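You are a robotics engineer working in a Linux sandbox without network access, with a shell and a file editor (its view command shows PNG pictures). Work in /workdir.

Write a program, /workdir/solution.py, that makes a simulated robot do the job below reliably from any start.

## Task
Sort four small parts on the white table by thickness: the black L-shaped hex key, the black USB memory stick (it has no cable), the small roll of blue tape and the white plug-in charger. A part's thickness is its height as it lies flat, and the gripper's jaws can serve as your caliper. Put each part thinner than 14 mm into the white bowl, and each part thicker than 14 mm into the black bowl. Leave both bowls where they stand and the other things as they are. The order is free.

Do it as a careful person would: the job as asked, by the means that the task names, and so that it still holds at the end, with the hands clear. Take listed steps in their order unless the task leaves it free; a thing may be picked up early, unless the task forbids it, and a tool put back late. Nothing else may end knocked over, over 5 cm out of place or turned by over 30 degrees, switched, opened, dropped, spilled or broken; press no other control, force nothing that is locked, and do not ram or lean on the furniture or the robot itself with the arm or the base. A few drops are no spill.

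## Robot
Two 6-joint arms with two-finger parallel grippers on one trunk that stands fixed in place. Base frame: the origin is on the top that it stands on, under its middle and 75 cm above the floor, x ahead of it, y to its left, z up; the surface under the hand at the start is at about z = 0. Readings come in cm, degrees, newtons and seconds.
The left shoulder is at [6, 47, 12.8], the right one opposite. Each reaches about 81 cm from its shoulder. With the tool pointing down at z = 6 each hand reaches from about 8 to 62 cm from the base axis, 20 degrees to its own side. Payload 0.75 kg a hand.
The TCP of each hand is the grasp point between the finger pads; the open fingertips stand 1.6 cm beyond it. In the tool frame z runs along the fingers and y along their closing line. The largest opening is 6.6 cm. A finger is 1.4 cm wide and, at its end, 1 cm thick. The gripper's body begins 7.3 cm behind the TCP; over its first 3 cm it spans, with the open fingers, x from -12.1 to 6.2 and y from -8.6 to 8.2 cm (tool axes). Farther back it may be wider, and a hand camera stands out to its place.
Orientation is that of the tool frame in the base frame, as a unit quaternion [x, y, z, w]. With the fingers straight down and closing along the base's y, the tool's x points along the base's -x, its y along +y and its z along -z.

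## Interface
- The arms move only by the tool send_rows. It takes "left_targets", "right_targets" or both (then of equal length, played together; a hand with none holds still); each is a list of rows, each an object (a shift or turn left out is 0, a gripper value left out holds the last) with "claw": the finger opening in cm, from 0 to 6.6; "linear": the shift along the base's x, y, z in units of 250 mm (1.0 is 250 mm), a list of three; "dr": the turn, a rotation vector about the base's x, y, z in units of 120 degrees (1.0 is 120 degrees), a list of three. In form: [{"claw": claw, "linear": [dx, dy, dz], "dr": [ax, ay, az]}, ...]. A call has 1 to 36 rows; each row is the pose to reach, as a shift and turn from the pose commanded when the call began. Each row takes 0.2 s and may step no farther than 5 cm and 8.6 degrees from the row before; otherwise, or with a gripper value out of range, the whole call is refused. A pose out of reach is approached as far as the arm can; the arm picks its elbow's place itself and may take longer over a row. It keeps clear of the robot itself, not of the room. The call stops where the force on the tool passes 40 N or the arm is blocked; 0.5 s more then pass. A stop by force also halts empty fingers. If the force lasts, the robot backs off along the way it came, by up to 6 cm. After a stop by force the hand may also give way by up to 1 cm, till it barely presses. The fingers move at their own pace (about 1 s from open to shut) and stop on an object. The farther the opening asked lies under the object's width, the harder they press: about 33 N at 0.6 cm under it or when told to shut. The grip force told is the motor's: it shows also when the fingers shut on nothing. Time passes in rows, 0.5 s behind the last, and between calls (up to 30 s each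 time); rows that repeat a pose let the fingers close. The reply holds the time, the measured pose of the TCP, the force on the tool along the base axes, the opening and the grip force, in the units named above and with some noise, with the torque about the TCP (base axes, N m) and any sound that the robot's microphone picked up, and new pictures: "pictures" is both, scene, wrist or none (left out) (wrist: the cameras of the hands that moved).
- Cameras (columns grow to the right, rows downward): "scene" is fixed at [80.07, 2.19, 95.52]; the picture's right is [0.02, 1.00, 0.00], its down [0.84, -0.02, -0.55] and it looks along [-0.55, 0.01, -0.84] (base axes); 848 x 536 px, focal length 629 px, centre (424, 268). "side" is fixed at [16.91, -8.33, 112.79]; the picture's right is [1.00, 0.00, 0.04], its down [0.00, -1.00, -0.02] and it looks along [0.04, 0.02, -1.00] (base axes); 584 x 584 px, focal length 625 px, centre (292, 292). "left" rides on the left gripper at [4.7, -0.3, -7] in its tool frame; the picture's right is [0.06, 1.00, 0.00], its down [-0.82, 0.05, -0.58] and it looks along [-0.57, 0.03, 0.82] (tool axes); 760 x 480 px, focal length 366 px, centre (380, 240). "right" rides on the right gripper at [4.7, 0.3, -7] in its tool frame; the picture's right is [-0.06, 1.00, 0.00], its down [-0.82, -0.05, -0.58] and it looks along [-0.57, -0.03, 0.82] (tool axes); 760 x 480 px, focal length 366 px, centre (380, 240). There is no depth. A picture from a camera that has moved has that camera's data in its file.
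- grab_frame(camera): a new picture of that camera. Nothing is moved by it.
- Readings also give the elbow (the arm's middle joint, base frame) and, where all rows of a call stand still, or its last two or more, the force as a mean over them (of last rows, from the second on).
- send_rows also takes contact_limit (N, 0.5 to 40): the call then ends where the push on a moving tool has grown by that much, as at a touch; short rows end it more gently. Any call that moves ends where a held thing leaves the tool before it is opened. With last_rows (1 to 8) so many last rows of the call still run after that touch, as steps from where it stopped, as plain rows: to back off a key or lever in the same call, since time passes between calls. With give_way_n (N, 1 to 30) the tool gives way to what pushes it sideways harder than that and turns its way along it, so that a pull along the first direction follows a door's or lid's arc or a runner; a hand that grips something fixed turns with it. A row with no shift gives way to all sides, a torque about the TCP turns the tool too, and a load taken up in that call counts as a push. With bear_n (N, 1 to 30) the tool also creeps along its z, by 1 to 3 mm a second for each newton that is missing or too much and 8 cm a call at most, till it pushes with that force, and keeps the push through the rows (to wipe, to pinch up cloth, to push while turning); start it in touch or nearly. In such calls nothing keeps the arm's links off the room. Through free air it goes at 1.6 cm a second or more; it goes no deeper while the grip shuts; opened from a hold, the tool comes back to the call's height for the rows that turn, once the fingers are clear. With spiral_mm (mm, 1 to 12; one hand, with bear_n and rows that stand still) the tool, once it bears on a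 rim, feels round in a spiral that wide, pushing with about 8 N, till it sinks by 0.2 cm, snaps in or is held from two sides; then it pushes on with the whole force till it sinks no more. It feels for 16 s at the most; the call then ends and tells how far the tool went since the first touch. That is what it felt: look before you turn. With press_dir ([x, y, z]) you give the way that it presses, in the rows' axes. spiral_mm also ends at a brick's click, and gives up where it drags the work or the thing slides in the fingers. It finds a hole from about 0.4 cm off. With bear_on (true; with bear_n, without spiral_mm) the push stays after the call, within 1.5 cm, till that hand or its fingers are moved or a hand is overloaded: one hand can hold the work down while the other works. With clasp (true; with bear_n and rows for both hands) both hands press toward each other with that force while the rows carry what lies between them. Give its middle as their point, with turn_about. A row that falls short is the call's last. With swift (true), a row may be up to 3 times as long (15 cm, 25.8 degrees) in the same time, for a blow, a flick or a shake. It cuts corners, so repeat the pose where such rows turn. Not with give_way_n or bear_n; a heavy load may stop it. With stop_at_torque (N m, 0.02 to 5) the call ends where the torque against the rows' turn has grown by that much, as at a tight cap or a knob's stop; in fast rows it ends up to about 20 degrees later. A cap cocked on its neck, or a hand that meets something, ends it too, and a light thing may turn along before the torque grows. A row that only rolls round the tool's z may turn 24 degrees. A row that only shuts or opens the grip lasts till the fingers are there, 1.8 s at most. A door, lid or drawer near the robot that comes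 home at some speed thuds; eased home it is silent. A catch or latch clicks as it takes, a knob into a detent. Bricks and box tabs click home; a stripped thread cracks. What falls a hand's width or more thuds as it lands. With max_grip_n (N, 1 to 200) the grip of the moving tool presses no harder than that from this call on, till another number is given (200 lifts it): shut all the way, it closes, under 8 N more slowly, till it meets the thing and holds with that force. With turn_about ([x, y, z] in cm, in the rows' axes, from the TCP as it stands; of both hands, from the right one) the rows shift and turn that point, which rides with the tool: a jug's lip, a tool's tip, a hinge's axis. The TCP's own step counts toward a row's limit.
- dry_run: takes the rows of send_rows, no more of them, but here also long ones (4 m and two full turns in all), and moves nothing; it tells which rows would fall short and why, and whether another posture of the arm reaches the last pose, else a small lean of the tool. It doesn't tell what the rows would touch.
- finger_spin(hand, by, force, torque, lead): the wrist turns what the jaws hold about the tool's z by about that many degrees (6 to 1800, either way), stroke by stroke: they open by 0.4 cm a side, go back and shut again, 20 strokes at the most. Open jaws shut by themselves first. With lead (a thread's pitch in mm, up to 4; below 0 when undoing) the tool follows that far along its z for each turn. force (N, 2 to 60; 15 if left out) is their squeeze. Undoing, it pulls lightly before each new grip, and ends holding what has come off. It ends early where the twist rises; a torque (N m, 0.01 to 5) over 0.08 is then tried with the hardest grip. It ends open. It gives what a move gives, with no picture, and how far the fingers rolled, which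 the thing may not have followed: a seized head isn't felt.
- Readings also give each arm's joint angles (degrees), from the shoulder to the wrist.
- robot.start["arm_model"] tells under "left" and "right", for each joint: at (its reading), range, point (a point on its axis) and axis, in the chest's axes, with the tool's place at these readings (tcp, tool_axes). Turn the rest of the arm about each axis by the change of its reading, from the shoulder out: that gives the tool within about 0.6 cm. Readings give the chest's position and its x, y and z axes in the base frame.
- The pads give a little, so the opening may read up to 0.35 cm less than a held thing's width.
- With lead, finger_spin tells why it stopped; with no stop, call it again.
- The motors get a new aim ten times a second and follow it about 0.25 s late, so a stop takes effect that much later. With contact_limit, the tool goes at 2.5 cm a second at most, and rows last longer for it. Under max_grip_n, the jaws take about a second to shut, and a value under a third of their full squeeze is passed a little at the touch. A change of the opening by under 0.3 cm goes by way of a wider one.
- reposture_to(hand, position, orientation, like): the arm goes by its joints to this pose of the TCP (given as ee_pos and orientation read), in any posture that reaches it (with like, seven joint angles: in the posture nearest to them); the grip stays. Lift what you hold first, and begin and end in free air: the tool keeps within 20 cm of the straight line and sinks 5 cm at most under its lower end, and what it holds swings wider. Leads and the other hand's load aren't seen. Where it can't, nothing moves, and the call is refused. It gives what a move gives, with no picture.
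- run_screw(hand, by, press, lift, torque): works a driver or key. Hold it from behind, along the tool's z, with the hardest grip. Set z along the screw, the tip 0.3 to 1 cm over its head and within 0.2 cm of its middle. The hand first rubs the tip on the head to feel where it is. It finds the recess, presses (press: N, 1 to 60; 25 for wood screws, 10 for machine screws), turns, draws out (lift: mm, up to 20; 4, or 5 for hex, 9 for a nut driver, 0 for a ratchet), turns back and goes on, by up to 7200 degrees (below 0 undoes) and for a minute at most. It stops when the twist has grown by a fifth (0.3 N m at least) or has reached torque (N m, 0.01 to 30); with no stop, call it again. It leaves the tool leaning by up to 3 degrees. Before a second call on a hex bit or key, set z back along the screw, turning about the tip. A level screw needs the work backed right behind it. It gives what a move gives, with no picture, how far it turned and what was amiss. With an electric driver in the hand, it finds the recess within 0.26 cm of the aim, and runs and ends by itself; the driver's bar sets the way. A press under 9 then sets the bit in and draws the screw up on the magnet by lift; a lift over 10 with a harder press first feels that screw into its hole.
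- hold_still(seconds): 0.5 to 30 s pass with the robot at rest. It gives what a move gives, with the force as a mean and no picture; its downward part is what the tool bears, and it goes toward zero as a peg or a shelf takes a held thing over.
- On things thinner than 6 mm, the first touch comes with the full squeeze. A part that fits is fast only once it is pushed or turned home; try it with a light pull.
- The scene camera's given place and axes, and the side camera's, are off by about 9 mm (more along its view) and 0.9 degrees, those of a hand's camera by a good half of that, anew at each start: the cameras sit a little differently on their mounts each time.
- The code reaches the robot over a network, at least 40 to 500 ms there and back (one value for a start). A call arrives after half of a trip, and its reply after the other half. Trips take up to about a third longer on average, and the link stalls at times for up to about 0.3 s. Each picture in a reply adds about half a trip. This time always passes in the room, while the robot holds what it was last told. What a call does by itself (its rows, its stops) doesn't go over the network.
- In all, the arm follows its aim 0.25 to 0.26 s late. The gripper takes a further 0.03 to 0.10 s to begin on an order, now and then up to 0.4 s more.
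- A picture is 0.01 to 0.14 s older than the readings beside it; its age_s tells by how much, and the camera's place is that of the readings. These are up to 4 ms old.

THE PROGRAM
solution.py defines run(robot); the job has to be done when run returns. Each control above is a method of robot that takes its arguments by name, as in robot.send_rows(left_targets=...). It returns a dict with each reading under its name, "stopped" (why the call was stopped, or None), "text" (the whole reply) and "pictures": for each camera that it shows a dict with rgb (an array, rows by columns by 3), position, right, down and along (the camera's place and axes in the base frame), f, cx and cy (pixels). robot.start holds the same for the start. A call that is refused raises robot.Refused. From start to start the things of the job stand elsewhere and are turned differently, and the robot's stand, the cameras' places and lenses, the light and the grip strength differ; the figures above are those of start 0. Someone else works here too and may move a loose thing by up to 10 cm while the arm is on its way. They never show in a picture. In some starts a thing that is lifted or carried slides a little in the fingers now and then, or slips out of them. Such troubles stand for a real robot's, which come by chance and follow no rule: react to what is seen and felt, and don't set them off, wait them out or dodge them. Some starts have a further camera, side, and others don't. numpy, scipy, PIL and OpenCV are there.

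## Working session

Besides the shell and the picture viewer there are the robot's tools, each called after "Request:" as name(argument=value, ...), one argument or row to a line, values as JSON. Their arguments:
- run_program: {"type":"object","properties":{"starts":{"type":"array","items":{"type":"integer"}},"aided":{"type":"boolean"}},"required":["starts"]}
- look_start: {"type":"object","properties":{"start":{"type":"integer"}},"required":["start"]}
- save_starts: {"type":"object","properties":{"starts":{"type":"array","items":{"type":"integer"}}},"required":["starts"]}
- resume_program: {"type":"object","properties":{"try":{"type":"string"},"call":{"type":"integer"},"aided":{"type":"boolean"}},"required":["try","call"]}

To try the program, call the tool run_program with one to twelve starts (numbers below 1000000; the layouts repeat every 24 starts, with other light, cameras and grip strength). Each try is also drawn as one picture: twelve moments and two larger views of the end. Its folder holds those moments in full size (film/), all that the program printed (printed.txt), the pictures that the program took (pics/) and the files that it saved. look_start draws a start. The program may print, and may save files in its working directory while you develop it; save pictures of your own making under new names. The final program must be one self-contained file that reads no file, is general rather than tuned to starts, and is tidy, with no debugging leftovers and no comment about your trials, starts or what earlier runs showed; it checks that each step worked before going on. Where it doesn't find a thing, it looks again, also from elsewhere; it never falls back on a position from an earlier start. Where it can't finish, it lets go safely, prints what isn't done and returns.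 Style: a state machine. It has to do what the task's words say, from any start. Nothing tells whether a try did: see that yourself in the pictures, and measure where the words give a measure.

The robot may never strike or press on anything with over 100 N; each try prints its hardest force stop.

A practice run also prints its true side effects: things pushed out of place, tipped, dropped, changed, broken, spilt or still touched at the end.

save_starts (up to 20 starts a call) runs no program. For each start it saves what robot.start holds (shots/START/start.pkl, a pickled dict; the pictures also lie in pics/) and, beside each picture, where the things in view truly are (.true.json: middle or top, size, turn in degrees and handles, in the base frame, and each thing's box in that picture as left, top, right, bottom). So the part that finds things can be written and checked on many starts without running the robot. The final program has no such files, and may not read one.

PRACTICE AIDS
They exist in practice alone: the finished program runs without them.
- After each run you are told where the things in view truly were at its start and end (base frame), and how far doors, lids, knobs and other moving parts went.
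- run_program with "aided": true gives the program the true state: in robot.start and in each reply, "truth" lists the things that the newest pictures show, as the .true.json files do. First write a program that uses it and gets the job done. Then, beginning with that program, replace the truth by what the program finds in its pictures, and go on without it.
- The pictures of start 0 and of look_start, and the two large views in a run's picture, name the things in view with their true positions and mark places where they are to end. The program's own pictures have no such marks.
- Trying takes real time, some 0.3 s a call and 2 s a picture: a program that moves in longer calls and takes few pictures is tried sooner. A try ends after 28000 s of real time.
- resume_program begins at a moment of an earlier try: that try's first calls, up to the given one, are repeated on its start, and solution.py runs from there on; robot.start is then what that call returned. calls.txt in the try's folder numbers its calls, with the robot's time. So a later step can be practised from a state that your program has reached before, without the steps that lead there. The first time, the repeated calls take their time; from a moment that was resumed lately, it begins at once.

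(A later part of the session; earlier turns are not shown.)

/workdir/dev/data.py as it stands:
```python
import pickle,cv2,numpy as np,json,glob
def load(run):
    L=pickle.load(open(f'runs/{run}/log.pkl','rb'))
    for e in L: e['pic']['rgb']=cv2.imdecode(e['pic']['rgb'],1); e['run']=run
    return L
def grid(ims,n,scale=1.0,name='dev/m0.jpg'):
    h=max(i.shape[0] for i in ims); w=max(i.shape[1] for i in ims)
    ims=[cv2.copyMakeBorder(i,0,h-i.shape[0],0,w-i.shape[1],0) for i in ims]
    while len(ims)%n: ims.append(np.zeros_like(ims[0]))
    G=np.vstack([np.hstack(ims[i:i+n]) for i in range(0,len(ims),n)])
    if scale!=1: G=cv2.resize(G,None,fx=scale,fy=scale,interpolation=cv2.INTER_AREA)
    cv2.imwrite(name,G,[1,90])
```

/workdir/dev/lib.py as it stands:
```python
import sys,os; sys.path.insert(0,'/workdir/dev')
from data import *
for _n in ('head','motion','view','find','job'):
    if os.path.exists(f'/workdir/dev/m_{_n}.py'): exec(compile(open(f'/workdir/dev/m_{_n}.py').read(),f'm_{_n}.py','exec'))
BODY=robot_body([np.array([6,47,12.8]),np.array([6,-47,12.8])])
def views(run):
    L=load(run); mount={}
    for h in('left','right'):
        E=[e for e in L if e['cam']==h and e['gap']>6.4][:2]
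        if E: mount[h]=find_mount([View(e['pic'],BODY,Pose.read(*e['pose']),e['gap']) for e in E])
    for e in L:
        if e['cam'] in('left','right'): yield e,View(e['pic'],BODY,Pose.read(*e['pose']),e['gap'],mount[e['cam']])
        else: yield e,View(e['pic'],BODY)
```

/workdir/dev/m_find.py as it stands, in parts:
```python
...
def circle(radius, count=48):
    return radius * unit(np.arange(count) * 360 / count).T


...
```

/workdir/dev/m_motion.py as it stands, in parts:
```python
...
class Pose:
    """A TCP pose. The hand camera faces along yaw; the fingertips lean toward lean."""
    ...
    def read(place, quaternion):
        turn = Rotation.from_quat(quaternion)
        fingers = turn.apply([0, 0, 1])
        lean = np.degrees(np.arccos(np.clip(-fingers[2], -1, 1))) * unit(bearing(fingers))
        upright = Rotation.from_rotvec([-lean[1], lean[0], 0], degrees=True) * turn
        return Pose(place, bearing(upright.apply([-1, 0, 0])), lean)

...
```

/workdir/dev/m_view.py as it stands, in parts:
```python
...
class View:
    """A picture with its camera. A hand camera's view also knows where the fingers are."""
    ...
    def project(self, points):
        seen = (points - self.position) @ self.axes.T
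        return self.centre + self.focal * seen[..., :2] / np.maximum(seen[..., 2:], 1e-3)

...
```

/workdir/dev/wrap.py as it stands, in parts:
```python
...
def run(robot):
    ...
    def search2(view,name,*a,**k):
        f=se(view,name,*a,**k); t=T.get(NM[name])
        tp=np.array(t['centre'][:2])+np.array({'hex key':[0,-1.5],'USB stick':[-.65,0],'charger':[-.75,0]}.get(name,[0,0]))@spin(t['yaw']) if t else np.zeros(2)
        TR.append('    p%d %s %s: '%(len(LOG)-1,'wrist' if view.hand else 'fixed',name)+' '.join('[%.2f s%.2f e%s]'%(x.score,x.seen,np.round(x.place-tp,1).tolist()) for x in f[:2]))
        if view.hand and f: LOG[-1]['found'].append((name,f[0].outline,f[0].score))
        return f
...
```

Request:
run_program(
  starts=[5],
  aided=true,
)

```text
start 5: the program ran to its end; ended at 495 s after 409 calls; force stops 1, the hardest at 52 N; side effects: none; picture: runs/008_start5/film.png
truly, at the start (base frame, cm): usb stick middle [18.5, -14.9, 0.5], turned -95.0 degrees; cereal bowl middle [30.8, -14.0, 3.4], turned 0.0 degrees; usb charger middle [9.1, 7.9, 1.2], turned -40.0 degrees; takeout bowl middle [39.0, 8.7, 3.5], turned -151.0 degrees; insulating tape middle [9.6, -5.1, 1.0], turned 85.0 degrees; hex key middle [17.0, -32.0, 0.3], turned -167.0 degrees; raisin bagel middle [41.0, 44.3, 1.9]; marker pen middle [24.8, -38.0, 0.9], turned 0.0 degrees; chilli middle [40.9, 32.8, 0.9], turned 0.0 degrees; dinner plate middle [52.8, -40.0, 1.3], turned 0.0 degrees; onion middle [45.8, -20.0, 3.9], turned 10.0 degrees; banana middle [44.5, 24.2, 1.6]; paper cup middle [59.8, -18.0, 5.6], turned 0.0 degrees; long usb cable middle [53.8, 77.0, 0.2]
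truly, at the end (base frame, cm): usb stick middle [31.1, -14.5, 1.3], turned -128.0 degrees; cereal bowl middle [30.8, -14.0, 3.4], turned 0.0 degrees; usb charger middle [38.2, 9.1, 1.6], turned 138.0 degrees; takeout bowl middle [39.0, 8.7, 3.5], turned -151.0 degrees; insulating tape middle [9.6, -4.9, 1.0], turned 85.0 degrees; hex key middle [32.2, -14.3, 2.7], turned -117.0 degrees; raisin bagel middle [41.0, 44.3, 1.9]; marker pen middle [24.8, -38.0, 0.9], turned 0.0 degrees; chilli middle [40.9, 32.8, 0.9], turned 0.0 degrees; dinner plate middle [52.8, -40.0, 1.3], turned 0.0 degrees; banana middle [44.5, 24.2, 1.6]; onion middle [45.8, -20.0, 3.9], turned 10.0 degrees
feel_top: the fingertips met nothing
charger: 24 mm thick, for the black bowl
straddle: doubtful reading of -6 mm for the tape
straddle: doubtful reading of -8 mm for the tape
straddle: doubtful reading of -8 mm for the tape
USB stick: 9 mm thick, for the white bowl
the USB stick does not show in the white bowl
straddle: a move ended early: stopped in row 2 (right hand): the force on the tool passed its limit at 52 N (the readings are from after the stop); the commanded pose is now the measured one
approach: the hex key is no longer in sight
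hex key: 5 mm thick, for the white bowl
straddle: doubtful reading of -9 mm for the tape
straddle: doubtful reading of -9 mm for the tape
straddle: doubtful reading of -4 mm for the tape
straddle: doubtful reading of -6 mm for the tape
not done: tape
cpu 71 pics 64
```

```bash
cd /workdir; head -150 runs/008_start5/trace.txt | cut -c1-150
```

```text
SURVEY None #0 t0
      #1 t2 l [30.44, 47.02, 28.0] g6.60 F[10.0, -1.0, 5.0] 
      #3 t4 r [30.39, -46.93, 27.86] g6.59 F[9.0, 1.0, 4.0] 
      #5 t6 r [30.35, -46.92, 27.85] g6.59 F[9.0, 1.0, 3.0] 
    p3 fixed hex key: [1.00 s1.00 e[4.0, -0.5]] [0.55 s1.00 e[0.8, -5.8]]
    p3 fixed hex key: [1.00 s1.00 e[1.2, -1.2]] [0.52 s1.00 e[-2.1, -6.5]]
    p3 fixed USB stick: [1.00 s1.00 e[3.7, -0.5]] [0.12 s1.00 e[13.2, 45.5]]
    p3 fixed USB stick: [1.00 s1.00 e[1.2, -1.1]] [0.42 s1.00 e[25.6, 17.6]]
    p3 fixed tape: [1.00 s1.00 e[3.6, -0.5]]
    p3 fixed tape: [1.00 s1.00 e[1.1, -1.1]]
    p3 fixed charger: [0.99 s1.00 e[3.4, -0.4]] [0.54 s1.00 e[-8.1, -45.6]]
    p3 fixed charger: [1.00 s1.00 e[1.1, -1.1]] [0.41 s1.00 e[33.2, -0.4]]
    p3 fixed white bowl: [0.87 s1.00 e[3.8, -0.7]] [0.64 s1.00 e[3.2, 0.3]]
    p3 fixed white bowl: [1.00 s1.00 e[1.2, -1.0]] [0.79 s1.00 e[1.9, -1.4]]
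    p3 fixed black bowl: [0.96 s1.00 e[3.3, -0.4]] [0.84 s1.00 e[1.6, 1.0]]
    p3 fixed black bowl: [1.00 s1.00 e[1.2, -1.1]] [0.74 s0.50 e[-29.3, -53.1]]
      #9 t15 r [29.08, -18.43, 16.2] g6.59 F[-8.0, -10.0, -3.0] 
    p4 wrist white bowl: [0.87 s0.81 e[0.4, -1.0]] [0.80 s0.79 e[0.7, -0.4]]
      #12 t18 r [30.19, -47.0, 27.52] g6.59 F[2.0, -1.0, -7.0] 
      #13 t22 l [37.51, 10.75, 15.85] g6.60 F[-11.0, 14.0, -5.0] 
    p5 wrist black bowl: [1.00 s0.58 e[0.1, -0.3]] [0.98 s0.56 e[-1.1, 0.8]]
CHOOSE None #14 t22
FIND charger #14 t22
      #16 t25 l [9.35, 11.23, 15.39] g6.60 F[2.0, -15.0, 2.0] 
    p6 wrist charger: [1.00 s1.00 e[-0.0, -0.5]] [0.33 s0.83 e[-4.4, -15.2]]
APPROACH charger #17 t25
      #19 t29 l [8.62, 8.22, 11.24] g6.60 F[-2.0, -1.0, 6.0] 
    p7 wrist charger: [1.00 s1.00 e[-0.1, -0.4]] [0.40 s1.00 e[1.5, -7.9]]
      #21 t31 l [8.65, 8.26, 10.99] g5.80 F[-1.0, 6.0, 0.0] 
      #22 t32 l [8.59, 8.38, 6.87] g5.80 F[1.0, -1.0, 6.0] 
    p8 wrist charger: [1.00 s1.00 e[-0.2, -0.4]] [0.59 s0.60 e[-5.1, -1.0]]
    grasp left pt[0, 0] roll46 tilt(0, -9) gap5.8 cost0.5
FEEL_TOP charger #23 t32
      #24 t35 l [8.6, 8.41, 6.64] g0.01 F[-1.0, 6.0, 0.0] 
      #25 t36 l [8.64, 8.25, 5.94] g0.01 F[0.0, -2.0, 5.0] 
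      #26 t37 l [8.63, 8.21, 5.23] g0.01 F[0.0, -3.0, 6.0] 
      #27 t38 l [8.5, 8.18, 4.53] g0.01 F[0.0, -1.0, 6.0] 
      #28 t39 l [8.51, 8.26, 4.2] g0.01 F[0.0, -1.0, 6.0] 
      #29 t40 l [8.51, 8.21, 3.92] g0.01 F[1.0, -2.0, 6.0] 
      #30 t41 l [8.46, 8.28, 3.61] g0.01 F[0.0, -2.0, 6.0] 
      #31 t42 l [8.49, 8.21, 3.36] g0.01 F[1.0, -3.0, 6.0] 
      #32 t43 l [8.46, 8.22, 3.05] g0.01 F[1.0, -2.0, 7.0] 
      #33 t44 l [8.48, 8.18, 2.74] g0.01 F[1.0, -2.0, 5.0] 
      #34 t45 l [8.49, 8.23, 2.42] g0.01 F[1.0, -1.0, 6.0] 
      #35 t46 l [8.46, 8.19, 2.23] g0.01 F[1.0, -3.0, 7.0] 
  SETBACK the fingertips met nothing
RECOVER charger #35 t46
      #36 t48 l [8.35, 8.37, 14.89] g0.01 F[-0.0, 0.0, -7.0] 
CHOOSE charger #36 t48
FIND charger #36 t48
      #38 t51 l [8.09, 11.69, 15.42] g6.58 F[1.0, -13.0, -0.0] 
    p9 wrist charger: [1.00 s0.81 e[-0.1, -0.7]] [0.33 s0.60 e[-11.5, -11.5]]
      #41 t53 l [15.23, 14.17, 15.51] g6.58 F[3.0, -13.0, 3.0] 
    p10 wrist charger: [1.00 s1.00 e[0.1, -0.4]] [0.33 s1.00 e[-3.1, -11.8]]
APPROACH charger #42 t53
      #44 t59 l [16.51, 10.79, 11.33] g6.58 F[0.0, -2.0, 6.0] 
      #45 t60 l [16.5, 10.81, 11.28] g6.58 F[0.0, -1.0, 6.0] 
    p11 wrist charger: [1.00 s1.00 e[-0.1, -0.6]] [0.47 s1.00 e[-7.7, -10.6]]
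      #47 t62 l [16.5, 10.81, 11.23] g5.77 F[2.0, -2.0, 6.0] 
      #48 t63 l [16.45, 10.73, 6.98] g5.77 F[1.0, -2.0, 5.0] 
    p12 wrist charger: [1.00 s1.00 e[-0.2, -0.5]] [0.41 s0.62 e[-4.8, -1.8]]
    grasp left pt[0, 0] roll-150 tilt(0, 0) gap5.8 cost1.3
FEEL_TOP charger #49 t63
      #50 t66 l [16.44, 10.74, 6.93] g0.00 F[2.0, -2.0, 5.0] 
      #51 t66 l [16.46, 10.64, 6.06] g0.00 F[2.0, -2.0, 6.0] 
      #52 t68 l [16.43, 10.65, 5.41] g0.00 F[2.0, -1.0, 6.0] 
      #53 t68 l [16.46, 10.63, 4.73] g0.00 F[1.0, -1.0, 6.0] 
      #54 t70 l [16.33, 10.61, 4.32] g0.00 F[-0.0, -0.0, 6.0] 
      #55 t70 l [16.34, 10.62, 4.0] g0.00 F[0.0, -2.0, 6.0] 
      #56 t71 l [16.35, 10.55, 3.99] g0.00 F[1.0, -4.0, 15.0] 
      #57 t72 l [16.36, 10.45, 3.96] g0.00 F[2.0, -3.0, 20.0] 
      #58 t73 l [16.36, 10.45, 3.96] g0.00 F[2.0, -0.0, 6.0] 
      #59 t75 l [16.21, 10.99, 6.58] g0.00 F[0.0, 1.0, -9.0] 
      #60 t76 l [16.21, 10.96, 6.78] g5.84 F[0.0, 1.0, -8.0] 
      #61 t78 l [16.29, 10.79, 6.36] g5.84 F[1.0, -8.0, 3.0] 
    p13 wrist charger: [1.00 s1.00 e[-0.3, -0.4]] [0.46 s1.00 e[-1.1, 0.4]]
STRADDLE charger #62 t78
      #63 t79 l [16.31, 10.72, 6.0] g5.84 F[-0.0, -3.0, 5.0] 
      #64 t80 l [16.33, 10.67, 5.35] g5.84 F[0.0, -1.0, 6.0] 
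      #65 t81 l [16.34, 10.81, 4.65] g5.84 F[-1.0, -2.0, 6.0] 
      #66 t82 l [16.32, 10.88, 3.94] g5.84 F[1.0, -2.0, 6.0] 
      #67 t83 l [16.33, 10.76, 3.19] g5.84 F[0.0, -2.0, 6.0] 
      #68 t84 l [16.31, 10.77, 2.58] g5.84 F[0.0, -1.0, 6.0] 
      #69 t85 l [16.29, 10.83, 2.19] g5.84 F[0.0, -2.0, 5.0] 
      #70 t86 l [16.32, 10.82, 1.93] g5.84 F[2.0, -2.0, 6.0] 
      #71 t87 l [16.31, 10.83, 1.6] g5.82 F[1.0, -2.0, 9.0] 
      #72 t88 l [16.29, 10.81, 1.58] g5.80 F[1.0, -3.0, 16.0] 
      #73 t89 l [16.26, 10.76, 1.57] g5.89 F[0.0, -1.0, 23.0] 
      #74 t90 l [16.27, 10.77, 1.57] g5.83 F[1.0, -4.0, 9.0] 
SEIZE charger #74 t90
      #75 t91 l [16.27, 10.8, 1.58] g3.50 F[0.0, 2.0, 7.0] 
      #76 t93 l [16.1, 11.38, 3.5] g3.50 F[-0.0, 0.0, -9.0] 
CARRY charger #76 t93
      #78 t95 l [16.17, 11.0, 14.83] g3.50 F[0.0, -0.0, -7.0] 
      #79 t99 l [32.83, 10.64, 16.0] g3.50 F[-11.0, 13.0, -5.0] 
      #80 t101 l [36.16, 11.5, 15.88] g3.50 F[-10.0, 12.0, -3.0] 
    p14 wrist black bowl: [1.00 s0.42 e[1.1, 0.0]] [1.00 s0.35 e[0.3, -0.3]]
RELEASE charger #81 t101
      #83 t103 l [38.71, 7.69, 12.85] g3.50 F[-13.0, 16.0, -6.0] 
      #84 t105 l [38.74, 7.5, 5.77] g3.50 F[2.0, -2.0, 6.0] 
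      #85 t106 l [38.63, 7.62, 4.03] g3.50 F[0.0, -2.0, 5.0] 
      #86 t108 l [38.64, 7.63, 4.02] g5.38 F[-1.0, 1.0, 0.0] 
      #87 t110 l [38.58, 7.41, 13.76] g5.38 F[-0.0, 1.0, -7.0] 
CONFIRM charger #87 t110
      #89 t112 l [37.44, 11.63, 14.55] g6.58 F[10.0, -14.0, 3.0] 
    p15 wrist black bowl: [1.00 s0.65 e[0.2, -0.3]] [1.00 s0.75 e[0.1, -1.2]]
CHOOSE charger #90 t112
FIND tape #90 t112
      #92 t115 l [12.95, -1.35, 15.79] g6.58 F[-2.0, 16.0, -4.0] 
    p16 wrist tape: [1.00 s0.93 e[-0.0, -0.5]]
APPROACH tape #93 t115
      #95 t119 l [11.95, -4.27, 10.36] g6.58 F[-1.0, 18.0, -1.0] 
    p17 wrist tape: [1.00 s0.97 e[-0.1, -0.5]] [0.15 s0.42 e[-2.8, 3.6]]
      #97 t121 l [11.94, -4.31, 10.37] g3.69 F[-2.0, 16.0, -3.0] 
      #98 t122 l [11.85, -4.67, 6.34] g3.69 F[1.0, -3.0, 6.0] 
    p18 wrist tape: [1.00 s0.80 e[-0.1, -0.4]] [0.24 s0.33 e[-2.1, 4.3]]
    grasp left pt[2.3, 0.8] roll14 tilt(0, 0) gap3.6 cost0.1
FEEL_TOP tape #99 t122
      #100 t124 l [11.69, -4.62, 6.05] g0.00 F[-1.0, 7.0, 0.0] 
      #101 t125 l [11.69, -4.63, 5.47] g0.00 F[0.0, -4.0, 6.0] 
      #102 t126 l [11.7, -4.66, 4.81] g0.00 F[0.0, -2.0, 5.0] 
      #103 t127 l [11.71, -4.69, 4.4] g0.00 F[0.0, -0.0, 6.0] 
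      #104 t128 l [11.72, -4.65, 4.08] g0.00 F[-0.0, -4.0, 5.0] 
      #105 t129 l [11.74, -4.72, 3.83] g0.00 F[1.0, -4.0, 6.0] 
      #106 t130 l [11.71, -4.7, 3.52] g0.00 F[1.0, -3.0, 6.0] 
      #107 t131 l [11.72, -4.73, 3.44] g0.00 F[0.0, -7.0, 13.0] 
      #108 t132 l [11.73, -4.78, 3.44] g0.00 F[0.0, -10.0, 16.0] 
      #109 t133 l [11.74, -4.87, 3.45] g0.00 F[0.0, -10.0, 18.0] 
      #110 t134 l [11.74, -4.87, 3.45] g0.00 F[-1.0, 6.0, 6.0] 
      #111 t135 l [11.66, -4.27, 5.07] g0.00 F[-1.0, 1.0, -7.0] 
      #112 t137 l [11.7, -4.28, 5.15] g3.61 F[1.0, -12.0, -4.0] 
      #113 t138 l [11.68, -4.29, 4.56] g3.61 F[2.0, -18.0, 1.0] 
    p19 wrist tape: [1.00 s0.72 e[-0.2, -0.4]] [0.14 s0.45 e[-3.2, 3.5]]
STRADDLE tape #114 t138
      #115 t139 l [11.68, -4.32, 4.16] g3.61 F[2.0, -16.0, 1.0] 
      #116 t140 l [11.69, -4.47, 4.1] g3.61 F[0.0, 5.0, 1.0] 
      #117 t141 l [11.69, -4.49, 4.25] g3.61 F[-2.0, 13.0, -3.0] 
  SETBACK doubtful reading of -6 mm for the tape
RECOVER tape #117 t141
      #118 t142 l [11.69, -4.52, 4.29] g3.61 F[-2.0, 12.0, -2.0] 
      #119 t144 l [11.75, -4.95, 13.65] g3.61 F[0.0, -1.0, -8.0] 
CHOOSE tape #119 t144
FIND tape #119 t144
      #121 t146 l [9.28, -1.59, 14.31] g6.64 F[3.0, -22.0, 4.0] 
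    p20 wrist tape: [1.00 s1.00 e[-0.1, -0.6]]
APPROACH tape #122 t146
      #124 t151 l [11.11, -4.06, 10.8] g6.64 F[-0.0, -3.0, 5.0] 
    p21 wrist tape: [1.00 s1.00 e[-0.1, -0.5]] [0.24 s0.35 e[-3.4, 3.4]]
      #126 t153 l [11.23, -3.97, 10.6] g3.61 F[-1.0, -0.0, 3.0] 
      #127 t154 l [11.31, -3.92, 6.27] g3.61 F[-0.0, 0.0, 4.0] 
```

```bash
cd /workdir; awk '/^FIND USB/,/^CHOOSE hex key #3[0-9][0-9]/' runs/008_start5/trace.txt | awk '/^FEEL_TOP USB/{s=1} /^SEIZE USB/{s=0} !s' | head -120 | cut -c1-130
cat > dev/show.py <<'E'
from lib import *
L=load(sys.argv[1]); ims=[]
for i in map(int,sys.argv[2].split(',')):
    e=L[i]; im=e['pic']['rgb'][...,::-1].copy()
    if e['cam'] in('left','right'):
        v=View(e['pic'],BODY,Pose.read(*e['pose']),e['gap'],e['mount'])
        for n,o,sc in e['found']:
            P=v.project(o)
            for q in P: cv2.circle(im,tuple(np.round(np.clip(q,-99,999)).astype(int).tolist()),2,(0,0,255),-1)
    cv2.putText(im,'%d %s %s '%(i,e['tag'],e['part'])+' '.join('%.2f'%f[2] for f in e['found']),(5,22),0,.8,(0,200,0),2); ims.append(im)
n=min(3,len(ims)); grid(ims,n,{1:1,2:.8,3:.6}[n])
E
```

```text
FIND USB stick #175 t206
      #177 t211 l [31.79, 45.0, 27.29] g6.61 F[10.0, -1.0, 4.0] 
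      #178 t212 l [30.52, 46.92, 27.96] g6.61 F[11.0, -0.0, 4.0] 
      #179 t216 r [20.6, -18.37, 16.52] g6.59 F[-2.0, -3.0, 2.0] 
    p28 wrist USB stick: [1.00 s1.00 e[0.9, -0.3]] [0.62 s1.00 e[0.7, -1.5]]
APPROACH USB stick #180 t216
      #182 t219 r [19.17, -14.61, 9.83] g6.59 F[1.0, 2.0, 7.0] 
    p29 wrist USB stick: [1.00 s1.00 e[0.6, 0.2]] [0.73 s1.00 e[0.4, -0.9]]
    p29 wrist white bowl: [0.67 s0.31 e[-1.6, -1.8]] [0.66 s0.33 e[-3.1, -2.5]]
      #184 t221 r [19.12, -14.63, 9.73] g3.30 F[-0.0, -5.0, 2.0] 
      #185 t222 r [18.84, -14.15, 5.4] g3.30 F[2.0, 2.0, 6.0] 
    p30 wrist USB stick: [1.00 s1.00 e[0.4, 0.2]] [0.84 s1.00 e[0.3, -0.8]]
    p30 wrist white bowl: 
    grasp right pt[0, 0] roll13 tilt(0, -9) gap3.3 cost0.1
SEIZE USB stick #208 t245
      #209 t246 r [18.62, -14.13, 1.8] g1.74 F[-2.0, -2.0, 7.0] 
      #210 t248 r [18.59, -14.67, 3.85] g1.68 F[-1.0, -2.0, -9.0] 
CARRY USB stick #210 t248
      #212 t250 r [18.84, -14.35, 14.97] g1.68 F[-0.0, 0.0, -9.0] 
      #213 t252 r [28.44, -18.26, 16.18] g1.68 F[-8.0, -10.0, -6.0] 
    p32 wrist white bowl: [0.91 s0.54 e[0.7, -0.4]] [0.83 s0.56 e[0.6, -1.1]]
RELEASE USB stick #214 t252
      #216 t254 r [31.1, -14.68, 13.13] g1.68 F[-8.0, -11.0, -3.0] 
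      #217 t256 r [31.41, -14.39, 5.58] g1.68 F[2.0, 3.0, 7.0] 
      #218 t257 r [31.41, -14.39, 3.36] g1.68 F[0.0, 0.0, 5.0] 
      #219 t258 r [31.41, -14.45, 3.3] g3.70 F[-2.0, -2.0, 3.0] 
      #220 t261 r [31.37, -14.37, 14.51] g3.70 F[-1.0, -1.0, -8.0] 
CONFIRM USB stick #220 t261
      #222 t262 r [28.88, -17.56, 15.31] g6.59 F[10.0, 13.0, 2.0] 
    p33 wrist white bowl: [0.92 s0.77 e[0.7, -0.4]] [0.83 s0.79 e[0.6, -0.4]]
CHOOSE USB stick #223 t262
FIND USB stick #223 t262
      #225 t264 r [28.88, -17.57, 15.28] g6.59 F[9.0, 14.0, 3.0] 
    p34 wrist USB stick: [1.00 s1.00 e[0.9, -0.4]] [0.32 s0.92 e[11.8, -9.5]]
CHOOSE USB stick #226 t264
FIND hex key #226 t264
      #228 t266 r [18.22, -33.95, 16.28] g6.59 F[7.0, 9.0, 2.0] 
    p35 wrist hex key: [1.00 s1.00 e[0.8, -0.5]] [0.91 s0.69 e[-2.9, -5.4]]
APPROACH hex key #229 t266
      #231 t272 r [16.44, -31.17, 9.37] g6.59 F[1.0, -0.0, 7.0] 
    p36 wrist hex key: [1.00 s1.00 e[0.5, -0.2]] [0.82 s0.51 e[-7.6, -5.3]]
      #233 t274 r [16.44, -31.2, 9.26] g2.88 F[-3.0, 1.0, 6.0] 
      #234 t275 r [16.31, -30.85, 5.03] g2.88 F[2.0, -1.0, 7.0] 
    p37 wrist hex key: [1.00 s1.00 e[0.5, 0.0]] [0.83 s0.51 e[-8.3, -1.4]]
    grasp right pt[1, 0] roll-48 tilt(0, 0) gap2.8 cost0.4
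STRADDLE hex key #235 t275
      #236 t278 r [16.3, -30.84, 4.14] g2.88 F[1.0, 0.0, 6.0] 
      #237 t279 r [16.23, -30.78, 3.48] g2.88 F[2.0, 0.0, 8.0] 
      #238 t280 r [16.11, -30.73, 2.81] g2.88 F[2.0, 0.0, 9.0] 
      #239 t281 r [16.07, -30.64, 2.46] g2.88 F[2.0, -0.0, 8.0] 
      #240 t282 r [16.07, -30.64, 2.15] g2.88 F[1.0, 2.0, 8.0] 
      #241 t283 r [16.13, -30.68, 1.89] g2.88 F[0.0, 2.0, 8.0] 
      #242 t284 r [16.14, -30.61, 1.64] g2.90 F[1.0, 0.0, 15.0] 
      #243 t285 r [16.13, -30.58, 1.62] g2.96 F[-1.0, -3.0, 38.0] 
      #244 t286 r [16.1, -30.47, 1.67] g3.24 F[-3.0, 3.0, 4.0] stopped in row 2 (right hand): the force on the tool passed its lim
  SETBACK a move ended early: stopped in row 2 (right hand): the force on the tool passed its limit at 52 N (the readings are from
RECOVER hex key #244 t286
      #245 t287 r [16.14, -30.48, 1.68] g3.17 F[1.0, 0.0, 4.0] 
      #246 t290 r [16.08, -30.43, 15.3] g3.20 F[3.0, 1.0, -9.0] 
CHOOSE hex key #246 t290
FIND hex key #246 t290
      #248 t292 r [15.07, -33.69, 15.92] g6.59 F[5.0, 9.0, 3.0] 
    p38 wrist hex key: [1.00 s1.00 e[0.8, -0.6]] [0.68 s0.85 e[-2.7, -5.8]]
APPROACH hex key #249 t292
      #251 t297 r [18.09, -30.93, 9.16] g6.59 F[0.0, -0.0, 6.0] 
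    p39 wrist hex key: [0.79 s0.55 e[-4.1, 3.7]] [0.77 s0.76 e[0.8, -0.0]]
      #253 t300 r [18.05, -30.97, 9.07] g2.90 F[1.0, 1.0, 6.0] 
      #254 t302 r [18.14, -30.39, 4.74] g2.90 F[1.0, -0.0, 7.0] 
    p40 wrist hex key: [0.76 s0.75 e[0.6, 0.1]] [0.73 s0.55 e[4.4, 5.5]]
  SETBACK the hex key is no longer in sight
RECOVER hex key #255 t302
      #256 t304 r [18.1, -30.43, 4.69] g2.90 F[1.0, 0.0, 7.0] 
      #257 t306 r [17.95, -30.6, 15.28] g2.90 F[1.0, 0.0, -9.0] 
CHOOSE hex key #257 t306
FIND hex key #257 t306
      #259 t308 r [15.43, -33.58, 15.95] g6.62 F[7.0, 8.0, 2.0] 
    p41 wrist hex key: [1.00 s1.00 e[0.9, -0.6]] [0.71 s0.85 e[-2.8, -5.8]]
APPROACH hex key #260 t308
      #262 t313 r [15.21, -31.52, 9.18] g6.62 F[0.0, -0.0, 7.0] 
    p42 wrist hex key: [1.00 s1.00 e[0.6, -0.2]] [0.72 s0.60 e[-8.1, -1.7]]
      #264 t316 r [15.12, -31.55, 9.12] g2.91 F[1.0, -2.0, 7.0] 
      #265 t317 r [15.05, -31.08, 4.72] g2.91 F[2.0, 0.0, 8.0] 
    p43 wrist hex key: [1.00 s1.00 e[0.5, -0.1]] [0.83 s0.55 e[0.8, 4.5]]
    grasp right pt[2.5, 0.0] roll-51 tilt(0, 0) gap2.8 cost0.4
STRADDLE hex key #266 t317
      #267 t320 r [14.98, -31.14, 3.88] g2.91 F[1.0, -0.0, 8.0] 
      #268 t321 r [14.82, -31.03, 3.11] g2.91 F[2.0, 0.0, 8.0] 
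      #269 t322 r [14.75, -31.07, 2.42] g2.91 F[2.0, 0.0, 10.0] 
      #270 t323 r [14.62, -30.93, 2.11] g2.91 F[1.0, 0.0, 8.0] 
      #271 t324 r [14.62, -30.95, 1.81] g2.91 F[1.0, 1.0, 9.0] 
      #272 t324 r [14.63, -30.9, 1.64] g2.91 F[2.0, 0.0, 19.0] 
      #273 t326 r [14.63, -30.88, 1.63] g2.96 F[-1.0, -3.0, 32.0] 
      #274 t326 r [14.63, -30.88, 1.63] g2.96 F[-2.0, -4.0, 32.0] 
      #275 t327 r [14.6, -30.97, 1.69] g2.88 F[2.0, 3.0, -5.0] 
SEIZE hex key #275 t327
      #276 t329 r [14.46, -31.14, 1.67] g0.50 F[0.0, -1.0, 0.0] 
      #277 t330 r [14.25, -31.51, 4.68] g0.50 F[-0.0, 1.0, -12.0] 
CARRY hex key #277 t330
      #279 t332 r [14.48, -31.07, 15.74] g0.50 F[2.0, 2.0, -9.0] 
      #280 t334 r [28.9, -17.69, 16.18] g0.50 F[-8.0, -10.0, -5.0] 
    p44 wrist white bowl: [0.87 s0.50 e[0.3, -1.2]] [0.83 s0.42 e[1.0, -0.1]]
RELEASE hex key #281 t334
      #283 t336 r [29.52, -16.53, 13.64] g0.50 F[2.0, 1.0, 6.0] 
      #284 t338 r [29.55, -16.48, 9.51] g0.50 F[2.0, 2.0, 6.0] 
      #285 t339 r [29.19, -16.51, 7.27] g0.50 F[3.0, 1.0, 6.0] 
      #286 t340 r [29.15, -16.55, 7.14] g2.51 F[-3.0, -5.0, 2.0] 
      #287 t342 r [29.11, -16.55, 14.84] g2.51 F[-1.0, 1.0, -9.0] 
CONFIRM hex key #287 t342
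      #289 t343 r [28.68, -18.31, 15.37] g6.62 F[9.0, 12.0, 2.0] 
    p45 wrist white bowl: [0.92 s0.77 e[0.7, -0.5]] [0.89 s0.79 e[0.4, -1.0]]
CHOOSE hex key #290 t343
FIND tape #290 t343
      #292 t347 r [30.29, -46.77, 27.66] g6.62 F[4.0, -1.0, -4.0] 
      #293 t351 l [9.52, -1.38, 15.52] g6.61 F[-1.0, 18.0, -5.0] 
      #294 t352 l [9.47, -1.39, 15.52] g6.61 F[-0.0, 18.0, -6.0] 
    p46 wrist tape: [1.00 s1.00 e[-0.1, -0.6]]
APPROACH tape #295 t352
      #297 t358 l [10.88, -3.44, 10.76] g6.61 F[0.0, -2.0, 6.0] 
    p47 wrist tape: [1.00 s1.00 e[-0.2, -0.5]] [0.28 s0.28 e[-4.9, 0.9]]
      #299 t360 l [10.86, -3.42, 10.59] g3.58 F[-0.0, -3.0, 6.0] 
```

```bash
cd /workdir; python3 dev/show.py 008_start5 29,33,35,37,39,40,44,45,19
```

```text
(no output)
```

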